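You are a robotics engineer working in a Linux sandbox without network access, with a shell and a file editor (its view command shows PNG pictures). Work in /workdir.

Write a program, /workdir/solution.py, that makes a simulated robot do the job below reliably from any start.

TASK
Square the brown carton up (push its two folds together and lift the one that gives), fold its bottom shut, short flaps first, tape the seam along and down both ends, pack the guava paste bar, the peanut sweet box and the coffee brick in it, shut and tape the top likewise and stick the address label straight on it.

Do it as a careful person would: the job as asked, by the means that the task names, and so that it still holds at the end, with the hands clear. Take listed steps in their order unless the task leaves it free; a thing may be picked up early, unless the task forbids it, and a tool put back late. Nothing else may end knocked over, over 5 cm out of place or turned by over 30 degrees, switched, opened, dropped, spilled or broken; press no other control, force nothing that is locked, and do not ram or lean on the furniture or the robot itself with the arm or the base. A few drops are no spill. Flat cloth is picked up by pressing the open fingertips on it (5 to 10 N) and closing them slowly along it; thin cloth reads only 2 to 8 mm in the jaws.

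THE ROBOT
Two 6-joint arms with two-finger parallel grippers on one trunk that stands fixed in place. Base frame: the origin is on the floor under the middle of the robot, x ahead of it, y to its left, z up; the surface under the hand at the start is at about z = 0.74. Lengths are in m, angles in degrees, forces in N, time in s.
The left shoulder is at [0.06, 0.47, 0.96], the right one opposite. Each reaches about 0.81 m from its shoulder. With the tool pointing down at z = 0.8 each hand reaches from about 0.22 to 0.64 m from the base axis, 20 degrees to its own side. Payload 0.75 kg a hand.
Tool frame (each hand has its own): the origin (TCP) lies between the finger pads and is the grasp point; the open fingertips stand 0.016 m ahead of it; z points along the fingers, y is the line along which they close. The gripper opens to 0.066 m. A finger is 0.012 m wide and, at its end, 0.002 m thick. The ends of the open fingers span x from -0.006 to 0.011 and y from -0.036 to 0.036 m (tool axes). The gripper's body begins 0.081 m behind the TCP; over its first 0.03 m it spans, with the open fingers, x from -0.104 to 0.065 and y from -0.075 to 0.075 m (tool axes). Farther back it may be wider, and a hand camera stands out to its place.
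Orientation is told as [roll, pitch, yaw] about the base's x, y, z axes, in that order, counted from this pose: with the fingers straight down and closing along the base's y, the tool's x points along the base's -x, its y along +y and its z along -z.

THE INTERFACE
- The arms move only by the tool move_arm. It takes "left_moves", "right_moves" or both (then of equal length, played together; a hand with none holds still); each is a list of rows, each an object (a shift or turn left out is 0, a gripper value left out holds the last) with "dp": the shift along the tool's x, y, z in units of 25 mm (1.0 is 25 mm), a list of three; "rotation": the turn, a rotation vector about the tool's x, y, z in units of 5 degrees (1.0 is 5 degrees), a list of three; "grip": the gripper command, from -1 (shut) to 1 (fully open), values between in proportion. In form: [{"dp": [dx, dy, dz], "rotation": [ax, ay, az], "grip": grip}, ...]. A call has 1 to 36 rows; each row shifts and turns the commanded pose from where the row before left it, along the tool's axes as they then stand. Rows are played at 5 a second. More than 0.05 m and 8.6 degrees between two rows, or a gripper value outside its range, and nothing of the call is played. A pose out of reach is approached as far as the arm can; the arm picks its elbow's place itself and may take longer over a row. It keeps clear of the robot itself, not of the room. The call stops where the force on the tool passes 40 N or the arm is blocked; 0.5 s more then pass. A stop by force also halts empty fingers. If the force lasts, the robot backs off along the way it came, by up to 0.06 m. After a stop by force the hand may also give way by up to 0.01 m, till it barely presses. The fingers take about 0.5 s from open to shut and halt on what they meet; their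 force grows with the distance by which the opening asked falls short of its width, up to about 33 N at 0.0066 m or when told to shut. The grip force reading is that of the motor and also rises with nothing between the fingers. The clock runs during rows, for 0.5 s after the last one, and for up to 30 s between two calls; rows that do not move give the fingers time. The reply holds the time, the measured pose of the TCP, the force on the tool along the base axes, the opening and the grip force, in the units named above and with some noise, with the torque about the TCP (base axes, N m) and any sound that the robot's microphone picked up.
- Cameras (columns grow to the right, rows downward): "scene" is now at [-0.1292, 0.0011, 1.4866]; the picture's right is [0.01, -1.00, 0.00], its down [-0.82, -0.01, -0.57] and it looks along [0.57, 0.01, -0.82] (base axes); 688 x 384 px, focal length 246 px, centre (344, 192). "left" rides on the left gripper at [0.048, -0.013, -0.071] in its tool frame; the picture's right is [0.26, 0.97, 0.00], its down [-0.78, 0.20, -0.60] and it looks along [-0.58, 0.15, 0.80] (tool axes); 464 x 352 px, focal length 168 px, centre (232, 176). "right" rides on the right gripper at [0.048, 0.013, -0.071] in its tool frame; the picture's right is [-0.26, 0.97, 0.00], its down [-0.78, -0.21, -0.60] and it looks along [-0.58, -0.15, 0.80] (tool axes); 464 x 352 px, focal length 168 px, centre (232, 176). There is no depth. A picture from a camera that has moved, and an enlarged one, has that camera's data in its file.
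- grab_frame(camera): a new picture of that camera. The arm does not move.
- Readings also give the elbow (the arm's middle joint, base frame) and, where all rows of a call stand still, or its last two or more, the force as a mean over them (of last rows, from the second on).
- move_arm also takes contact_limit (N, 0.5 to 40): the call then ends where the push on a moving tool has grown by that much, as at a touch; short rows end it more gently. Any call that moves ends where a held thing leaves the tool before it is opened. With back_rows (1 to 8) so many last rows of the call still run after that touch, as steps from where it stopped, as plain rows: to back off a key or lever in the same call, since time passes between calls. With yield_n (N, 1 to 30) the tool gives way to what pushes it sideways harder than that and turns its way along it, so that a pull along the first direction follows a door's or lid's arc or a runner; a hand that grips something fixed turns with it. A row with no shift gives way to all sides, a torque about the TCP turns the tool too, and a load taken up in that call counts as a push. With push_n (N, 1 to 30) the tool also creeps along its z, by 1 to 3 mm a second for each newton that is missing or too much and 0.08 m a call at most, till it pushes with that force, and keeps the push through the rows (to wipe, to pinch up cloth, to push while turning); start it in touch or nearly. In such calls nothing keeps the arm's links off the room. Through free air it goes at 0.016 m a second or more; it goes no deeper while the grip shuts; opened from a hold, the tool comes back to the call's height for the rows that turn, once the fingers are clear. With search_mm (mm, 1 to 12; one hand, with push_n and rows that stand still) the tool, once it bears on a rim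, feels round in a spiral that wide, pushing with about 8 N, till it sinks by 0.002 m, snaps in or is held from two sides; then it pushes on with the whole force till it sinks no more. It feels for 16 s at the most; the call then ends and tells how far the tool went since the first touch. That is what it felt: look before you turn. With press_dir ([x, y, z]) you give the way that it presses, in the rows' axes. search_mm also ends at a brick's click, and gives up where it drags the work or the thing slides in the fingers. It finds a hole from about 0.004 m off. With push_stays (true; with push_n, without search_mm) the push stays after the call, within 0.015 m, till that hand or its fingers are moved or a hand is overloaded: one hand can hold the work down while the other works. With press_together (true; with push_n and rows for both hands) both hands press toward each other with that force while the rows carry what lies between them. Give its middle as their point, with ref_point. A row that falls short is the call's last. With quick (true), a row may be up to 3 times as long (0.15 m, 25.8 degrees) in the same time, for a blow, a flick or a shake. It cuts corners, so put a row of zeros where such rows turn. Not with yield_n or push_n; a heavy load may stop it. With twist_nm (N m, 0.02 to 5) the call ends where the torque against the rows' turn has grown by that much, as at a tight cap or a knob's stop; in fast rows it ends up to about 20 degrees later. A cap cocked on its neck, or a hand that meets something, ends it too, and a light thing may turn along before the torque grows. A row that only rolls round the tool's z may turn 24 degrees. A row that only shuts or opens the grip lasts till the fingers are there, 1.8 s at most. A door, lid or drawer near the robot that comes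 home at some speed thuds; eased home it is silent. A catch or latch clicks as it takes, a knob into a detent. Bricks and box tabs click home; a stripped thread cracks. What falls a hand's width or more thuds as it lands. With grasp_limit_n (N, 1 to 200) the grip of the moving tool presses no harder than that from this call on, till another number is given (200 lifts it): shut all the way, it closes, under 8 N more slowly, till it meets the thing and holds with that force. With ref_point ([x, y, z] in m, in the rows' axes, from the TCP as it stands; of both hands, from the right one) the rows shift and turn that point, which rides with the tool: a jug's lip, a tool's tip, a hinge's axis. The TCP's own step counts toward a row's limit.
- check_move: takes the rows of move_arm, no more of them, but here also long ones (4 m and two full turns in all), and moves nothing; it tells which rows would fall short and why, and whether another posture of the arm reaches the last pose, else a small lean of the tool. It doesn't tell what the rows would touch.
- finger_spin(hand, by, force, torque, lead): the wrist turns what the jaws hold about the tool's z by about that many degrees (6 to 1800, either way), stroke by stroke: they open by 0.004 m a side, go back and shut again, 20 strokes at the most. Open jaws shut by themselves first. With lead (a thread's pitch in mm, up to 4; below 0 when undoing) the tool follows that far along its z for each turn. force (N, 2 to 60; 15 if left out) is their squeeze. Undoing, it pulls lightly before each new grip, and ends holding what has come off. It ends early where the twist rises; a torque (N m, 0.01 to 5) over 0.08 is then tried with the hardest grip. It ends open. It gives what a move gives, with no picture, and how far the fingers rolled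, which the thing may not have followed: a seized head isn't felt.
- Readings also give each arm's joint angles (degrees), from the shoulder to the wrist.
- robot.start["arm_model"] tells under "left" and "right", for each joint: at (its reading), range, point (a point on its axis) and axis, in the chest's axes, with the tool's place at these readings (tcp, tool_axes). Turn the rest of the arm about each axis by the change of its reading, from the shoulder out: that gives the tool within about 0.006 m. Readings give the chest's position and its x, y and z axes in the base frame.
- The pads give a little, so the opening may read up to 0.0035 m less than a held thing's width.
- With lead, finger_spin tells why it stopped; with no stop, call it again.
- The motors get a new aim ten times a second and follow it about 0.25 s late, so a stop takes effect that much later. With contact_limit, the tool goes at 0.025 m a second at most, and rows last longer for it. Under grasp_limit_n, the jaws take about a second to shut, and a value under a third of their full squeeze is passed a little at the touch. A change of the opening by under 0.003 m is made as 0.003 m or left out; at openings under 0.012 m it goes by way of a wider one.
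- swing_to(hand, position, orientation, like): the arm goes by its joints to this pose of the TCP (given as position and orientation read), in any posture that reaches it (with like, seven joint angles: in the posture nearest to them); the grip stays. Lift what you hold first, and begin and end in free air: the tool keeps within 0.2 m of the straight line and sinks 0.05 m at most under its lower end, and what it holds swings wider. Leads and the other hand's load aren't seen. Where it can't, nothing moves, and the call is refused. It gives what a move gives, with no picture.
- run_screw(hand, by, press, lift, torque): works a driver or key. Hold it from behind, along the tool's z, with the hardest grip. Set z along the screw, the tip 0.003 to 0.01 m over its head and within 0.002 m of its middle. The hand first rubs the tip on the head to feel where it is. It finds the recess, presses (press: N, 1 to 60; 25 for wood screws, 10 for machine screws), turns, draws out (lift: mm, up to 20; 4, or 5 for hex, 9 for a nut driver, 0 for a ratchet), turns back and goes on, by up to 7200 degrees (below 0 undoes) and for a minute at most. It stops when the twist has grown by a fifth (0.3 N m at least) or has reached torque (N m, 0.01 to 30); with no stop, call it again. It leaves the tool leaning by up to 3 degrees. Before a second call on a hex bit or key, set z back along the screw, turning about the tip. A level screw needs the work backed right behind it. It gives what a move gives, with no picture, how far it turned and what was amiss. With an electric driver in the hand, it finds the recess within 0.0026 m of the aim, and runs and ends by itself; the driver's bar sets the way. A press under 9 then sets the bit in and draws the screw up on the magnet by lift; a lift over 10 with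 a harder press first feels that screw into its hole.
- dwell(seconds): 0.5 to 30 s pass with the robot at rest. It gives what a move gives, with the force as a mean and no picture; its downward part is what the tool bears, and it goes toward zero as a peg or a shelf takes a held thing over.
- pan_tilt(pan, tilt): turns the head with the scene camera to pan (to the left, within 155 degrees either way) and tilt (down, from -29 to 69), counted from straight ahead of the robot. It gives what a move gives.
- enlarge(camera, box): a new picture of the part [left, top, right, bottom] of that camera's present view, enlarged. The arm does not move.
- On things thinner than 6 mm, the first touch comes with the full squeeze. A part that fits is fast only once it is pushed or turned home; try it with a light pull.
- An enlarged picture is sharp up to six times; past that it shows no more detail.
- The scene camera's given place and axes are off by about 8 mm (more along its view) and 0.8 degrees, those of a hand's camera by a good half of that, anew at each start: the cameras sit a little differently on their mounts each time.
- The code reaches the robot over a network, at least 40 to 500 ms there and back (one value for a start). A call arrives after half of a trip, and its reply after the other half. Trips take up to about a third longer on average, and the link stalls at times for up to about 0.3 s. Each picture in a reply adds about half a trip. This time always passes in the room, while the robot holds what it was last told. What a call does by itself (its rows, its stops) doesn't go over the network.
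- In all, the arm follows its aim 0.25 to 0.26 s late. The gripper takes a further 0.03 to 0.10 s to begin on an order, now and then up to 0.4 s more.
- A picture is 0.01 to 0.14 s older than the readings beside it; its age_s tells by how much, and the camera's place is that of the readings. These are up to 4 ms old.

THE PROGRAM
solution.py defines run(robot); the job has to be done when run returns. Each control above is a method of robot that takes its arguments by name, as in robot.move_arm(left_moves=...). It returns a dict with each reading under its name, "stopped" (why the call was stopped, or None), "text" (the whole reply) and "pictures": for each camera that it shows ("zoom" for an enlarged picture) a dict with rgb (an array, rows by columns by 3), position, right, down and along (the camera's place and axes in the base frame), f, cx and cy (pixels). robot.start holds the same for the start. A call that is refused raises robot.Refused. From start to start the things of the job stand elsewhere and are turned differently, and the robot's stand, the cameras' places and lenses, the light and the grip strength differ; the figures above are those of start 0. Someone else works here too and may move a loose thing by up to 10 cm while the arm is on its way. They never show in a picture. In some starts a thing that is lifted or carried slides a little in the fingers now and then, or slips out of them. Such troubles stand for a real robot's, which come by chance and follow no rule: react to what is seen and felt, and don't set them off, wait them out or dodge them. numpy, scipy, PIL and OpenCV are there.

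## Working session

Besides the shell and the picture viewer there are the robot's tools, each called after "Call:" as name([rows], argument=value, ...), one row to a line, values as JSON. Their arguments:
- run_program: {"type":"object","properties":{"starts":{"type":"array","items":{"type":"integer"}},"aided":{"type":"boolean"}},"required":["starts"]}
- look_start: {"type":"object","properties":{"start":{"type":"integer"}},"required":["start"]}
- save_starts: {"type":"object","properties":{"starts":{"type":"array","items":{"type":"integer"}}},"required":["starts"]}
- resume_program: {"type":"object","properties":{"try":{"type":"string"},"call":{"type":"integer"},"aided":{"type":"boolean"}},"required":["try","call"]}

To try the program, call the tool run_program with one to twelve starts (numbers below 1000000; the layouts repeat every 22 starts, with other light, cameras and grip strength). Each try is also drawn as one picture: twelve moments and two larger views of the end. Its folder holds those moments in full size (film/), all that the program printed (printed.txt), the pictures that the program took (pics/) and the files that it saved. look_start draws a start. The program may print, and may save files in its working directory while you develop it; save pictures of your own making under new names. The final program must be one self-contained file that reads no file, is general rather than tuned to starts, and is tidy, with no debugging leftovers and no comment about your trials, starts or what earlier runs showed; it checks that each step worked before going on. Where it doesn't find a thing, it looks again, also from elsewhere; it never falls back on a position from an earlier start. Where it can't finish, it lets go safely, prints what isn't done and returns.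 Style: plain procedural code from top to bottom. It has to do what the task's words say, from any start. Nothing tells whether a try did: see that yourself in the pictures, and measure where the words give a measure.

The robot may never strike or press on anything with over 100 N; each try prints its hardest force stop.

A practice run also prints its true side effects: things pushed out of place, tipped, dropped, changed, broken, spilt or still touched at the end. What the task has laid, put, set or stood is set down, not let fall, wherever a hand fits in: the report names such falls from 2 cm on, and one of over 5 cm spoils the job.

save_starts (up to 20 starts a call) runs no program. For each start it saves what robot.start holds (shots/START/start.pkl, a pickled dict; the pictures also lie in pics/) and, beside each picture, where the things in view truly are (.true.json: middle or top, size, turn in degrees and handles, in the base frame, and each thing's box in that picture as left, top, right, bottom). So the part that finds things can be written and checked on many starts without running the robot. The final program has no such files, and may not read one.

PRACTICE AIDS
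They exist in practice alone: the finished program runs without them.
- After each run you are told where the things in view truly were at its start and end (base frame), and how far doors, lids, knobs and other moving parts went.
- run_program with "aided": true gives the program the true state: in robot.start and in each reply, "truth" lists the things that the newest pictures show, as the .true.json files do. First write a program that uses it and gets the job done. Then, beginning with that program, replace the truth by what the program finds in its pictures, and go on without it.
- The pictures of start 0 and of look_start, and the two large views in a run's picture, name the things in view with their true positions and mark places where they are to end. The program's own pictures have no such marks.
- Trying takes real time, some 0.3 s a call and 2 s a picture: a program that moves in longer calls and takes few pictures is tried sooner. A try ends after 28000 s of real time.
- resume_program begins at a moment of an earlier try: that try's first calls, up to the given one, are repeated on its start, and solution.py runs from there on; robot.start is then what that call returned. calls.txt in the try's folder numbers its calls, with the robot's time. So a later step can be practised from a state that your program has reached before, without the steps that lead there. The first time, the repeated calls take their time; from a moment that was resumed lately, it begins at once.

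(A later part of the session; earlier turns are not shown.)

```bash
cd /workdir/dev && ls -la && cat mk.sh && wc -l core.py cam.py see.py cal.py things.py dbg.py sq.py turn.py flap.py pack.py tape.py label.py && cat core.py
```

```text
total 216
drwxr-xr-x 3 agent agent  4096 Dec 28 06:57 .
drwxr-xr-x 8 agent agent  4096 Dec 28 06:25 ..
-rw-r--r-- 1 agent agent  4180 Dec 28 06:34 cal.py
-rw-r--r-- 1 agent agent   545 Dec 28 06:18 cal_start4.pkl
-rw-r--r-- 1 agent agent   545 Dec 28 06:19 cal_start5.pkl
-rw-r--r-- 1 agent agent  2125 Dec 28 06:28 cam.py
-rw-r--r-- 1 agent agent 13674 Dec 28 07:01 core.py
-rw-r--r-- 1 agent agent  7396 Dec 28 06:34 dbg.py
-rw-r--r-- 1 agent agent  1735 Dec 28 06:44 dry.py
-rw-r--r-- 1 agent agent   503 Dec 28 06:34 e41.py
-rw-r--r-- 1 agent agent   299 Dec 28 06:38 e42.py
-rw-r--r-- 1 agent agent  1306 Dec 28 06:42 e43.py
-rw-r--r-- 1 agent agent  1593 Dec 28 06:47 e44.py
-rw-r--r-- 1 agent agent   566 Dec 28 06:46 e45.py
-rw-r--r-- 1 agent agent  1391 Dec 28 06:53 e46.py
-rw-r--r-- 1 agent agent  4491 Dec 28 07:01 flap.py
-rw-r--r-- 1 agent agent  1851 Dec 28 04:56 flip.py
-rw-r--r-- 1 agent agent  1153 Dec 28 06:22 k16.py
-rw-r--r-- 1 agent agent  1534 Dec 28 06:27 k18.py
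-rw-r--r-- 1 agent agent   917 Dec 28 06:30 k19.py
-rw-r--r-- 1 agent agent  1661 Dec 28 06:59 k20.py
-rw-r--r-- 1 agent agent  1027 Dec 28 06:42 k21.py
-rw-r--r-- 1 agent agent  1945 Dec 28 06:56 k22.py
-rw-r--r-- 1 agent agent  2404 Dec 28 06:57 k23.py
-rw-r--r-- 1 agent agent   373 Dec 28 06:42 label.py
-rwxr-xr-x 1 agent agent   343 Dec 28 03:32 last.sh
-rw-r--r-- 1 agent agent   571 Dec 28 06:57 lay.py
-rw-r--r-- 1 agent agent  4331 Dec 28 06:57 layouts.json
-rw-r--r-- 1 agent agent   844 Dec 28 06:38 look.py
-rwxr-xr-x 1 agent agent   139 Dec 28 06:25 mk.sh
-rw-r--r-- 1 agent agent   643 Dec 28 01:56 mont.py
-rw-r--r-- 1 agent agent  1349 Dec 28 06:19 off.py
drwxr-xr-x 2 agent agent  4096 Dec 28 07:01 old
-rw-r--r-- 1 agent agent  3333 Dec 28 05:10 pack.py
-rw-r--r-- 1 agent agent  1209 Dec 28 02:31 rect.py
-rw-r--r-- 1 agent agent  3995 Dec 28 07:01 see.py
-rw-r--r-- 1 agent agent  7361 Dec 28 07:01 sq.py
-rw-r--r-- 1 agent agent  5170 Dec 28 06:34 tape.py
-rw-r--r-- 1 agent agent  4083 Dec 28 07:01 things.py
-rw-r--r-- 1 agent agent  5090 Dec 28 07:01 turn.py
#!/bin/bash
cd /workdir/dev; cat core.py cam.py see.py cal.py things.py dbg.py "$@" > ../solution.py; python3 -m py_compile ../solution.py
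  376 core.py
   51 cam.py
   80 see.py
   86 cal.py
   87 things.py
  101 dbg.py
  135 sq.py
   93 turn.py
   90 flap.py
   60 pack.py
  128 tape.py
   10 label.py
 1297 total
import re
import numpy as np
import cv2
from scipy.optimize import least_squares, minimize
from scipy.spatial.transform import Rotation as Rot

X, Y, Z = np.eye(3)
DOWN = np.diag([-1.0, 1.0, -1.0])
HANDS = ('left', 'right')
SIDE = {'left': 1, 'right': -1}
SHOULDER = {'left': np.array([0.06, 0.47, 0.96]), 'right': np.array([0.06, -0.47, 0.96])}
TABLE = 0.74
TIP = 0.0155
STIFFNESS = np.array([78.0, 750.0, 700.0, 33.0, 110.0, 8.0])
SENSE = {'left': np.array([-1, 1, 1, -1, 1, -1]), 'right': np.ones(6)}
PARK = (-10, -15, 100, 0, 80, 0)
S = {}


class Trouble(Exception):
    """A step could not be done."""


# ---------------------------------------------------------------- geometry

def V(*a):
    return np.array(a, float)


def unit(v):
    return np.asarray(v, float) / np.linalg.norm(v)


def rot(axis, deg):
    return cv2.Rodrigues(unit(axis) * np.radians(deg))[0]


def turned(v):
    return cv2.Rodrigues(np.radians(v))[0]


def rotvec(R):
    return Rot.from_matrix(R).as_rotvec(degrees=True)


def wrap(a, period=360.0):
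    return (a + period / 2) % period - period / 2


def heading(v):
    return np.degrees(np.arctan2(v[1], v[0]))


def along(deg):
    return V(np.cos(np.radians(deg)), np.sin(np.radians(deg)), 0)


def frame(z, y):
    """Tool axes with the fingers along z, closing as nearly as may be along y."""
    z = unit(z)
    y = unit(y - z * (z @ y))
    return np.stack([np.cross(y, z), y, z], 1)


def aim(azimuth, tilt, roll=0.0):
    """Tool axes with the fingers tilted from straight down toward the azimuth."""
    return rot(Z, azimuth) @ rot(Y, -tilt) @ DOWN @ rot(Z, roll)


def tip(p, R):
    """The pose that puts the middle of the fingertips at p."""
    return p - TIP * R[:, 2], R


def poke(p, azimuth, tilt):
    return tip(p, aim(azimuth, tilt))


def between(a, b, t):
    return a[0] + (b[0] - a[0]) * t, a[1] @ turned(rotvec(a[1].T @ b[1]) * t)


def forward(h, q):
    """Pose of the TCP at the joint angles q."""
    R, p = rot(Z, q[0]) @ rot(Y, q[1]), SHOULDER[h]
    p = p + R @ V(0.06, 0, 0.3)
    R = R @ rot(Y, q[2])
    p = p + 0.3 * R[:, 2]
    R = R @ rot(Z, q[3]) @ rot(Y, q[4]) @ rot(Z, q[5])
    return p + 0.2 * R[:, 2], R


def joints(h, pose, near=np.zeros(6)):
    """Joint angles for a pose, with the wrist in the posture nearest to `near`."""
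    p, R = pose
    w = p - 0.2 * R[:, 2] - SHOULDER[h]
    d = np.clip(np.linalg.norm(w), 0.05, 0.6055)
    lift = np.degrees(np.arctan2(np.hypot(w[0], w[1]), w[2]))
    upper = lift - np.degrees(np.arccos((0.0036 + d * d) / (0.61188 * d)))
    lower = lift + np.degrees(np.arccos((d * d - 0.0036) / (0.6 * d)))
    M = (rot(Z, heading(w)) @ rot(Y, lower)).T @ R
    bend, a = np.degrees(np.arccos(np.clip(M[2, 2], -1, 1))), heading(M[:, 2])
    if abs(wrap(a - near[3])) > 90:
        a, bend = a + 180, -bend
    a = near[3] + wrap(a - near[3])
    roll = heading(((rot(Z, a) @ rot(Y, bend)).T @ M)[:, 0])
    return V(heading(w), upper - 11.31, lower - upper + 11.31, a, bend, near[5] + wrap(roll - near[5]))


def margin(h, pose, near=np.zeros(6)):
    """Degrees that the tightest joint has to spare at a pose."""
    q = joints(h, pose, near)
    return min(103 + SIDE[h] * q[0], 68 - q[1], q[2] - 24, 165 - q[2], 172 - abs(q[3]), 123 - q[4], q[4] + 100, 172 - abs(q[5]))


# ---------------------------------------------------------------- arms

def take(reply):
    if 'left_position' in reply:
        S['r'] = reply
    note(reply)
    return reply


def wait(seconds):
    take(S['robot'].dwell(seconds=seconds))


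def told(h):
    """The hand's pose as the motors tell it."""
    r = S['r']
    return V(*r[h + '_position']), Rot.from_euler('xyz', r[h + '_orientation'], degrees=True).as_matrix() @ DOWN


def read_joints(h):
    return joints(h, told(h), np.delete(S['r'][h + '_joint angles'], 2) * SENSE[h]) + S['offset'][h]


def now(h):
    return forward(h, read_joints(h))


def force(h):
    return V(*S['r'][h + '_force'])


def width(h):
    return S['r'][h + '_gripper_width']


def torques(h, q, push, point=TIP * Z):
    """Joint torques with which a point that rides with the tool pushes with the given force."""
    R, p, axes, points = np.eye(3), SHOULDER[h], [], []
    for axis, angle, link in zip((Z, Y, Y, Z, Y, Z), q, (0 * Z, V(0.06, 0, 0.3), 0.3 * Z, 0 * Z, 0.2 * Z, point)):
        axes.append(R @ axis)
        points.append(p)
        R = R @ rot(axis, angle)
        p = p + R @ link
    return np.cross(axes, p - np.array(points)) @ push


def give(h, d):
    """How far the fingertips yield along d for each newton."""
    return np.sum(torques(h, S['q'][h], d) ** 2 / STIFFNESS)


def lead(h, q):
    """What the command has to lie beyond the joint angles q, for sag, friction and the push asked."""
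    upper, hand = 0.306 * np.sin(np.radians(q[1] + 11.3)), 0.7 * torques(h, q, -Z)
    hand[1] = 0.15 * forward(h, q)[1][:, 2] @ along(q[0])
    drag = V(0.15, 0.52 + 1.6 * max(upper, 0), 0.52, 0.22, 0.27, 0.25)
    sag = V(0, -0.45 - 3.3 * upper - 1.9 * hand[1], -0.4, -1.6 * hand[3], -0.15 * np.cos(np.radians(q[3])) - 1.6 * hand[4], 0)
    effort = torques(h, q, S['push'][h], S['point'][h]) + torques(h, q, *S['load'][h])
    return drag * S['slip'][h] + sag + S['bias'][h] + np.degrees(effort / STIFFNESS) - S['offset'][h]


def bear(h, weight=0.0, middle=0 * Z, point=TIP * Z):
    """Note what the hand carries, and with which point of that it will push; both in the tool's axes."""
    S['load'][h], S['point'][h] = (weight * Z, middle), point


def adopt(h):
    """Take the place where the hand is for the place where it should be."""
    S['goal'][h], S['q'][h] = now(h), read_joints(h)


def settle(h, push):
    """Start afresh from the readings, knowing only with what force the hand pushes."""
    adopt(h)
    S['push'][h] = push
    S['cmd'][h] = forward(h, S['q'][h] + lead(h, S['q'][h]))[0], S['cmd'][h][1]


def begin(robot):
    S.update(robot=robot, goal={}, q={}, cmd={}, slip={}, bias={}, push={}, point={}, load={}, whole={}, drifted=set(HANDS))
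    S.update(offset={h: np.zeros(6) for h in HANDS}, mount={c: np.zeros(6) for c in HANDS + ('scene',)})
    take(robot.start)
    for h in HANDS:
        S['slip'][h], S['bias'][h], S['push'][h] = np.zeros(6), np.zeros(6), np.zeros(3)
        bear(h)
        adopt(h)
        S['cmd'][h] = forward(h, S['q'][h] + lead(h, S['q'][h]))


def commands(paths, push):
    """For each row, the pose to send to each hand, so that it passes its path with the push asked."""
    count = len(next(iter(paths.values())))
    steps = {h: (f - S['push'][h]) / count for h, f in push.items()}
    sent = [{h: S['cmd'][h] for h in paths}]
    for k in range(count):
        row, last = {}, sent[-1]
        for h, path in paths.items():
            q = joints(h, path[k], S['q'][h])
            check_reach(h, path[k], q)
            S['push'][h] = S['push'][h] + steps.get(h, 0)
            S['slip'][h] = np.clip(S['slip'][h] + (q - S['q'][h]) / 0.2, -1, 1)
            S['q'][h], S['goal'][h], row[h] = q, path[k], forward(h, q + lead(h, q))
        n = 1 + int(max(max(np.linalg.norm(row[h][0] - last[h][0]) / 0.048,
                            np.linalg.norm(rotvec(last[h][1].T @ row[h][1])) / 8.4) for h in paths))
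        sent += [{h: between(last[h], row[h], (i + 1) / n) for h in paths} for i in range(n)]
    return sent


def play(paths, grips, push=None, **options):
    """Play poses at five a second, easing over to the push asked. Returns why it was cut short, or None."""
    everything = commands(paths, push or {})
    for first in range(0, len(everything) - 1, 36):
        sent, rows = everything[first:first + 37], {}
        for h in paths:
            rows[h + '_moves'] = [{'dp': (a[h][1].T @ (b[h][0] - a[h][0]) / 0.025).tolist(),
                                   'rotation': (rotvec(a[h][1].T @ b[h][1]) / 5).tolist(),
                                   **({'grip': float(grips[h])} if h in grips else {})} for a, b in zip(sent, sent[1:])]
        reply = take(S['robot'].move_arm(**rows, **options))
        S['cmd'].update(sent[-1])
        why = reply['stopped'] or next((key for key in reply if 'out of reach' in key), None)
        if why or 'push_n' in options:
            S['drifted'] |= set(paths)
        if why:
            said(why)
            row = re.search(r'row (\d+)', why)
            for h in paths:
                adopt(h)
                S['push'][h] = np.zeros(3)
                if not reply['stopped']:
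                    S['cmd'][h] = forward(h, S['q'][h] + lead(h, S['q'][h]))
                elif row and "row's line" in why:
                    k = min(int(row.group(1)), len(sent) - 1)
                    (a, _), (b, R) = sent[k - 1][h], sent[k][h]
                    S['cmd'][h] = a + (b - a) * ((told(h)[0] - a) @ (b - a)) / ((b - a) @ (b - a) + 1e-9), R
                else:
                    S['cmd'][h] = told(h)
            return why
    return None


def move(left=None, right=None, speed=0.18, turn=35, grips=None, hold=0, **options):
    """Move one or both hands in straight lines through a pose or a list of poses."""
    ways = {h: w if isinstance(w, list) else [w] for h, w in zip(HANDS, (left, right)) if w is not None}
    paths, last = {h: [] for h in ways}, dict(S['goal'])
    for k in range(max(len(w) for w in ways.values())):
        goal = {h: w[min(k, len(w) - 1)] for h, w in ways.items()}
        n = max(max(np.linalg.norm(goal[h][0] - last[h][0]) / speed,
                    np.linalg.norm(rotvec(last[h][1].T @ goal[h][1])) / turn) for h in ways)
        n = max(1, int(np.ceil(5 * n - 1e-6)))
        for h in ways:
            paths[h] += [between(last[h], goal[h], (i + 1) / n) for i in range(n)]
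        last.update(goal)
    return play({h: paths[h] + [last[h]] * hold for h in ways}, grips or {}, **options)


def glide(goal, **options):
    """Move the arms evenly to these joint angles."""
    rows = 1 + int(max(np.abs((q - S['q'][h]) / (6, 6, 7, 9, 9, 12)).max() for h, q in goal.items()))
    return play({h: [forward(h, S['q'][h] + (q - S['q'][h]) * (k + 1) / rows) for k in range(rows)] for h, q in goal.items()}, {}, **options)


def swing(h, pose, near=np.zeros(6), detour=True):
    """Go to a pose by the joints, into the wrist posture nearest to `near`."""
    q = joints(h, pose, near)
    S['slip'][h], S['bias'][h], S['push'][h] = np.clip((q - S['q'][h]) / 0.2, -1, 1), np.zeros(6), np.zeros(3)
    p, R = forward(h, q + lead(h, q))
    try:
        reply = take(S['robot'].swing_to(hand=h, position=p.tolist(), like=np.insert(q * SENSE[h], 2, 0).tolist(),
                                         orientation=Rot.from_matrix(R @ DOWN).as_euler('xyz', degrees=True).tolist()))
    except S['robot'].Refused as refusal:
        if not detour:
            raise Trouble('the %s arm finds no way' % h)
        said('swing refused %s %s %s' % (refusal, S['q'][h].round(), q.round()))
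        half = (q + S['q'][h]) / 2 + V(0, -8, -5, 0, 0, 0)
        swing(h, forward(h, half), half, False)
        return swing(h, pose, q, False)
    S['goal'][h], S['q'][h], S['cmd'][h] = pose, q, (p, R)
    S['drifted'].discard(h)
    if reply['stopped']:
        raise Trouble('the %s arm met something' % h)


def park(*hands):
    """Take the hands up and aside, out of the scene camera's way."""
    for h in hands:
        swing(h, forward(h, PARK * SENSE[h]))


def back(pose, d):
    return pose[0] - d * pose[1][:, 2], pose[1]


def withdraw():
    """Draw the hands back and up from wherever they are, and park them."""
    for h in HANDS:
        p, R = S['goal'][h]
        if np.abs(S['q'][h] - PARK * SENSE[h]).max() > 3:
            if p[2] < 1.02:
                go(h, [back((p, R), 0.05), (p - 0.08 * R[:, 2] + min(1.02 - p[2], 0.08) * Z, R)], push=0 * Z)
            park(h)


def attempt(step, *args):
    """Do a step, beginning it again if it goes wrong."""
    for _ in range(3):
        try:
            return step(*args)
        except Trouble as trouble:
            failed(step, trouble)
            withdraw()
    return step(*args)


def go(h, way, grip=None, push=None, **options):
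    return move(**{h: way}, grips=None if grip is None else {h: grip}, push=None if push is None else {h: push}, **options)


def shift(h, d, **options):
    return go(h, (S['goal'][h][0] + d, S['goal'][h][1]), **options)


def grip(h, value, **options):
    return play({h: [S['goal'][h]]}, {h: value}, **options)


def press(h, newtons):
    """Lean on what is under the fingertips, and go on leaning."""
    go(h, S['goal'][h], push_n=newtons, press_dir=list(S['goal'][h][1].T @ -Z), push_stays=True, hold=8)
    settle(h, -newtons * Z)


def learn(*hands):
    """In free air: learn by how much the joints miss their aim, and allow for it from now on."""
    for h in hands:
        p, R = now(h)
        if h in S['drifted']:
            S['drifted'].discard(h)
            S['cmd'][h], p = (S['cmd'][h][0] - lag(h), S['cmd'][h][1]), S['goal'][h][0]
        miss = S['q'][h] - joints(h, (p, R), S['q'][h])
        if abs(S['q'][h][4]) < 15:
            miss[5], miss[3] = miss[5] + miss[3], 0
        S['bias'][h] = np.clip(S['bias'][h] + miss, -5, 5)


def arrive(*hands, within=0.003):
    """In free air: make good what the hands still miss of their aim."""
    for _ in range(3):
        if max(np.linalg.norm(lag(h)) for h in hands) < within:
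            return
        learn(*hands)
        move(**{h: S['goal'][h] for h in hands}, hold=1)


def require(condition, complaint):
    if not condition:
        raise Trouble(complaint)


def lag(h):
    """From where the hand is to where it should be."""
    return S['goal'][h][0] - now(h)[0]
```

```bash
cd /workdir/dev && cat cam.py see.py cal.py things.py
```

```text
# ---------------------------------------------------------------- cameras

def posed(P, offset, mount):
    """The picture with its camera's true place and axes, given the joints' offsets and the cameras' seats on their mounts."""
    camera, q, eye, C = P['told']
    eye, C = eye + C @ mount[camera][:3], C @ turned(mount[camera][3:])
    if camera in HANDS:
        (p, R), (true_p, true_R) = forward(camera, q), forward(camera, q + offset[camera])
        eye, C = true_p + true_R @ R.T @ (eye - p), true_R @ R.T @ C
    return {**P, 'eye': eye, 'C': C}


def view(P, camera):
    q = read_joints(camera) - S['offset'][camera] if camera in HANDS else None
    return posed({'rgb': np.ascontiguousarray(P['rgb']), 'f': P['f'], 'middle': V(P['cx'], P['cy']) - 0.5,
                  'told': (camera, q, V(*P['position']), np.stack([P['right'], P['down'], P['along']], 1))}, S['offset'], S['mount'])


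def project(P, points):
    d = (points - P['eye']) @ P['C']
    return P['middle'] + P['f'] * d[..., :2] / np.maximum(d[..., 2:], 0.01)


def rays(P, pixels):
    return np.insert((pixels - P['middle']) / P['f'], 2, 1, axis=-1) @ P['C'].T


def land(P, pixels, point, normal=Z):
    """Where the rays through some pixels meet a plane."""
    d = rays(P, pixels)
    return P['eye'] + d * ((point - P['eye']) @ normal / (d @ normal))[..., None]


def picture(camera):
    P = view(take(S['robot'].grab_frame(camera=camera))['pictures'][camera], camera)
    S['whole'][camera] = P, now(camera) if camera in HANDS else None
    return P


def close_up(point, span, camera='scene'):
    """An enlarged picture of what lies round a point, about `span` metres wide."""
    P, pose = S['whole'][camera]
    if camera in HANDS:
        p, R = now(camera)
        point = pose[0] + pose[1] @ R.T @ (point - p)
    size = V(*P['rgb'].shape[1::-1])
    half = size / 2 * min(1, P['f'] * span / np.linalg.norm(point - P['eye']) / size[0])
    c = np.clip(project(P, point), half, size - half)
    return view(take(S['robot'].enlarge(camera=camera, box=[*map(float, c - half), *map(float, c + half)]))['pictures']['zoom'], camera)


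# ---------------------------------------------------------------- finding things

def colours(P):
    """For each colour of interest, a map that is 1 where it shows, -1 where it does not, and 0 where it may be hidden."""
    hue, sat, val = cv2.split(cv2.cvtColor(cv2.GaussianBlur(P['rgb'].astype('f') / 255, (0, 0), 0.8), cv2.COLOR_RGB2HSV))
    warm = (hue > 17) & (hue < 50)
    shows = {'brown': warm & (sat > 0.3) & (sat <= 0.7), 'orange': warm & (sat > 0.7), 'white': (sat < 0.12) & (val > 0.55),
             'red': ((hue < 10) | (hue > 335)) & (sat > 0.45), 'green': (hue > 60) & (hue < 175) & (sat > 0.3)}
    hidden = (val < 0.09) | (val < 0.45) & (sat * val < 0.05)
    result = {name: np.where(cv2.morphologyEx(mask.astype(np.uint8), cv2.MORPH_CLOSE, np.ones((7, 7))), 1.0, -1.0) for name, mask in shows.items()}
    result['brown'][shows['orange'] | shows['red'] | shows['green']] = 0
    return {name: (values * ~hidden).astype('f') for name, values in result.items()}


def block(low, high):
    return V(*[(x, y, z) for x in (low[0], high[0]) for y in (low[1], high[1]) for z in (low[2], high[2])])


def drum(x, y, radius, *heights):
    return V(*[V(x, y, z) + radius * along(a) for z in heights for a in range(0, 360, 12)])


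def placed(parts, p, R):
    return [(colour, p + points @ R.T) for colour, points in parts]


def paint(P, parts):
    """Where each colour of a thing should show. Its parts are convex, and later ones cover earlier ones."""
    canvas, names = np.zeros(P['rgb'].shape[:2], np.uint8), sorted({colour for colour, _ in parts})
    for colour, points in parts:
        outline = cv2.convexHull(np.clip(16 * project(P, points), -1e5, 1e5).astype(np.int32))
        cv2.fillConvexPoly(canvas, outline, 1 + names.index(colour), shift=4)
    return {colour: cv2.inRange(canvas, 1 + k, 1 + k) for k, colour in enumerate(names)}


def maps(P):
    if 'maps' not in P:
        P['maps'] = colours(P)
    return P['maps']


def support(P, parts):
    """Pixels that bear a thing out, less those that speak against it."""
    return sum(cv2.mean(maps(P)[colour], mask)[0] * cv2.countNonZero(mask) for colour, mask in paint(P, parts).items())


def shares(pictures, parts):
    """How much of a thing is in sight, how much of that has the thing's colour, and how much of what lies round it."""
    inside, around = [], []
    for P in pictures:
        for colour, mask in paint(P, parts).items():
            inside.append(maps(P)[colour][mask > 0])
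            around.append(maps(P)[colour][cv2.dilate(mask, np.ones((25, 25))) > cv2.dilate(mask, np.ones((9, 9)))])
    inside, around = np.concatenate(inside), np.concatenate(around)
    return np.count_nonzero(inside) / (len(inside) + 1), *(np.sum(v > 0) / (np.count_nonzero(v) + 1) for v in (inside, around))


def fit(pictures, shape, guess, steps, trust=0.0):
    """The figures with which a shape covers its colours best; `trust` holds them to the guess."""
    def misfit(x):
        return trust * x @ x - sum(support(P, shape(*(guess + x * steps))) for P in pictures)
    x = np.zeros(len(steps))
    for size in (1, -0.4, 0.15):
        simplex = x + size * np.eye(len(x) + 1, len(x), -1)
        x = minimize(misfit, x, method='Nelder-Mead', options={'initial_simplex': simplex, 'xatol': 0.01, 'fatol': 5}).x
    return guess + x * steps


def search(P, shape, turns, side):
    """The best of these turns and the best place for a thing, trying each patch of its colour on that side of the table."""
    colour = shape(0, 0, *turns[0])[-1][0]
    _, _, stats, patches = cv2.connectedComponentsWithStats((maps(P)[colour] > 0).astype(np.uint8))
    guesses = []
    for turn in turns:
        middle = shape(0, 0, *turn)[-1][1].mean(0)
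        guesses += [V(*(p - middle)[:2], *turn) for p in land(P, patches[1:][stats[1:, 4] > 40], middle)
                    if 0.2 < p[0] < 0.85 and abs(p[1]) < 0.65 and side * p[1] >= 0]
    return guesses and [max(guesses, key=lambda g: support(P, shape(*g)))]


# ---------------------------------------------------------------- calibration on the leaflet

LEAFLET, FACING = V(0.76, 0, 0.87), V(0.87, 0, -0.5)
VIEWS = [(-5, -5, 135, 100, 50, -20), (-5, 5, 130, 90, 70, -130), (45, 20, 55, -25, 85, -135), (55, -10, 125, -70, 50, -100),
         (55, -10, 125, -80, 35, -30), (52, 20, 110, -90, 50, 115), (35, 15, 50, 20, 75, 135)]


def grey(P):
    return cv2.cvtColor(P['rgb'], cv2.COLOR_RGB2GRAY)


def warp(image, H, size):
    return cv2.warpPerspective(image, H, size, flags=cv2.INTER_CUBIC | cv2.WARP_INVERSE_MAP)


def detail(image):
    image = np.log(image.astype('f') + 20)
    return np.clip(128 + 220 * (cv2.GaussianBlur(image, (0, 0), 1.3) - cv2.GaussianBlur(image, (0, 0), 6)), 0, 255).astype(np.uint8)


def same_print(A, B):
    """Pixels of two pictures that show the same points of the leaflet, or None."""
    a, b, size = grey(A), grey(B), A['rgb'].shape[1::-1]
    square = V((0, 0), (1, 0), (0, 1), (1, 1)) * 200 + 100
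    H = cv2.findHomography(square + 150, project(B, land(A, square, LEAFLET, FACING)))[0]
    sift = cv2.SIFT_create()
    ka, da = sift.detectAndCompute(cv2.GaussianBlur(a, (0, 0), 1), None)
    kb, db = sift.detectAndCompute(warp(b, H, (size[0] + 300, size[1] + 300)), None)
    if min(len(ka), len(kb)) < 20:
        return None
    good = [m for m, other in cv2.BFMatcher().knnMatch(da, db, k=2) if m.distance < 0.8 * other.distance]
    pa, pb = V(*[ka[m.queryIdx].pt for m in good]), V(*[kb[m.trainIdx].pt for m in good])
    corners = cv2.goodFeaturesToTrack(detail(a), 250, 0.05, 10, blockSize=9)
    clear = cv2.erode((cv2.medianBlur(b, 11) > 35).astype(np.uint8), np.ones((5, 5)), borderValue=0)
    for tolerance in (3, 1, 1):
        G, fits = cv2.findHomography(pa, pb, cv2.RANSAC, tolerance) if len(pa) > 20 else (None, None)
        if G is None or fits.sum() < 20:
            return None
        found = pa[fits[:, 0] > 0], cv2.perspectiveTransform(pb[fits[:, 0] > 0][None], H)[0]
        H = H @ G
        free = cv2.erode(warp(clear, H, size), np.ones((25, 25)))[tuple(corners[:, 0, ::-1].astype(int).T)] > 0
        moved, tracked, error = cv2.calcOpticalFlowPyrLK(detail(a), detail(warp(b, H, size)), corners, None, maxLevel=1)
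        keep = free & (tracked[:, 0] > 0) & (error[:, 0] < 22)
        pa, pb = corners[keep, 0], moved[keep, 0]
    return found


def adjust(sightings):
    """Find the joint offsets and camera seats with which all pairs of pictures agree. Returns the miss in pixels."""
    spread = np.r_[[0.008, 0.008, 0.015, 0.8, 0.8, 0.8], [0.2, 30, 30], [2, 0.5, 0.5, 4, 3, 3, 0.004, 0.004, 0.006, 0.5, 0.5, 0.5] * 2]
    def unpack(x):
        scene, sheet, *arms = np.split(x * spread, (6, 9, 15, 21, 27))
        return sheet, dict(zip(HANDS, arms[::2])), dict(zip(HANDS, arms[1::2]), scene=scene)
    def misses(x):
        sheet, *errors = unpack(x)
        plane = LEAFLET + sheet[0] * X, turned(V(0, *sheet[1:])) @ FACING
        return np.concatenate([(project(posed(B, *errors), land(posed(A, *errors), a, *plane)) - b).ravel() * 4 / np.sqrt(len(a))
                               for A, B, a, b in sightings])
    x = np.zeros(len(spread))
    for loss in ('linear', 'soft_l1'):
        x = least_squares(lambda x: np.r_[misses(x), x], x, loss=loss, max_nfev=30).x
    _, S['offset'], S['mount'] = unpack(x)
    return np.median(np.abs(misses(x)))


def calibrate():
    """Learn where the hands and cameras truly are, by looking at the leaflet from many postures."""
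    take(S['robot'].pan_tilt(pan=0, tilt=45))
    park(*HANDS)
    for camera in S['mount']:
        picture(camera)
    reference, sightings = close_up(LEAFLET, 0.76), []
    for q in VIEWS:
        if glide({h: q * SENSE[h] for h in HANDS}):
            raise Trouble('an arm met something')
        wait(0.5)
        for P in [close_up(LEAFLET, 0.7, h) for h in HANDS]:
            pair = same_print(reference, P)
            if pair:
                sightings.append((reference, P, *pair))
    glide({h: PARK * SENSE[h] for h in HANDS})
    if len(sightings) < 6 or adjust(sightings) > 0.5:
        raise Trouble('the cameras do not agree about the leaflet')
    park(*HANDS)


# ---------------------------------------------------------------- the things' shapes

GOODS = {'guava paste bar': ('red', V(0.11, 0.055, 0.038), 3.0), 'peanut sweet box': ('orange', V(0.125, 0.056, 0.038), 1.6),
         'coffee brick': ('green', V(0.13, 0.057, 0.042), 2.0)}
GUN = [('orange', drum(0.0355, 0.011, 0.052, 0.025)), ('red', drum(0.0355, 0.011, 0.036, 0.026)),
       ('red', block((-0.153, -0.0268, -0.014), (-0.025, -0.0078, 0.014)))]
LABEL = [('white', block((-0.057, -0.038, 0), (0.057, 0.038, 0)))]
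INVERTED, UPRIGHT, GUN_LEVEL, FEEDER = 0.187, 0.1025, 0.769, 0.815


def flat_on(parts, z):
    """A shape for fit(): the parts, lying level at the height z."""
    return lambda x, y, yaw: placed(parts, V(x, y, z), rot(Z, yaw))


def ware(name):
    colour, size, _ = GOODS[name]
    return flat_on([(colour, block(-size / 2, size / 2))], TABLE + size[2] / 2)


def tube(x, y, yaw, angle=2):
    """The carton lying on its front wall, whose middle is at x, y, with the side walls raised by the angle."""
    up = 0.17 * rot(X, -angle) @ -Y
    ring = [V(0, e, z) + k * up for e in (-0.1225, 0.1225) for k in (0, 1) for z in (0.001, 0.007)]
    return placed([('brown', V(*[p + u * X for p in ring for u in (-0.135, 0.135)]))], V(x, y, TABLE), rot(Z, yaw))


def carton(rim, short, near, far):
    """The standing carton, with its short flaps and its near and far long flap bent in by these angles."""
    parts = []
    for s, long in ((-1, near), (1, far)):
        parts.append(block((-0.082, -0.002, 0), (0.082, 0.002, 0.085)) @ rot(X, s * short).T + V(0, s * 0.1215, rim - 0.003))
        parts.append(block((-0.002, -0.118, 0), (0.002, 0.118, 0.085)) @ rot(Y, -s * long).T + V(s * 0.0865, 0, rim))
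    parts.append(block((-0.0885, -0.1235, 0), (0.0885, 0.1235, rim)))
    return flat_on([('brown', points) for points in parts], TABLE)


def confirm(shape, guess, span, camera='scene'):
    """The figures of a thing that should be near the guess, from an enlarged picture; None if it isn't there."""
    P = close_up(shape(*guess)[-1][1].mean(0), span, camera)
    x = fit([P], shape, guess, V(0.008, 0.008, 4, 8)[:len(guess)])
    visible, coloured, spilt = shares([P], shape(*x)); seen(P, shape, guess, x, camera, visible, coloured, spilt)
    return x if visible > 0.4 and coloured > 0.85 else None


def find(what, shape, turns, side, span):
    """Look for a thing on the table: with the head, and failing that with the hands from several places."""
    spots = [(x, s * y) for x, y in ((0.36, 0.35), (0.46, 0.45), (0.34, 0.2), (0.3, 0.55)) for s in ([side] if side else (1, -1))]
    for spot in [None, None] + spots:
        camera = 'scene'
        if spot:
            camera = HANDS[spot[1] < 0]
            swing(camera, (V(*spot, 1.08), DOWN))
            wait(0.5)
        for guess in search(picture(camera), shape, [np.atleast_1d(turn) for turn in turns], side):
            x = confirm(shape, guess, span, camera)
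            x = x if x is None else confirm(shape, x, span, camera)
            if x is not None:
                return x
        withdraw()
    raise Trouble('the %s is nowhere to be seen' % what)


def find_ware(name):
    return find(name, ware(name), range(0, 180, 15), 1, 0.4)


def find_gun():
    return find('tape gun', flat_on(GUN, GUN_LEVEL), range(-180, 180, 10), -1, 0.7)


def find_carton(*state):
    """The middle and turn of the standing carton. Its state is the height of its rim and the angles of its flaps."""
    shape = carton(*state)
    x = confirm(shape, S['carton'], 0.8)
    S['carton'] = x = find('carton', shape, S['carton'][2] + np.arange(-45, 46, 15), 0, 0.8) if x is None else x
    return V(*x[:2], TABLE), x[2]


def stays(shape, x, span, camera='scene'):
    """Make sure, with the hands close to a thing, that it has not been moved. Returns where it is seen."""
    again = confirm(shape, x, span, camera)
    if again is None or np.linalg.norm((again - x)[:2]) > 0.015 or abs(again[2] - x[2]) > 6:
        raise Trouble('something was moved while the hand was on its way')
    return again
```

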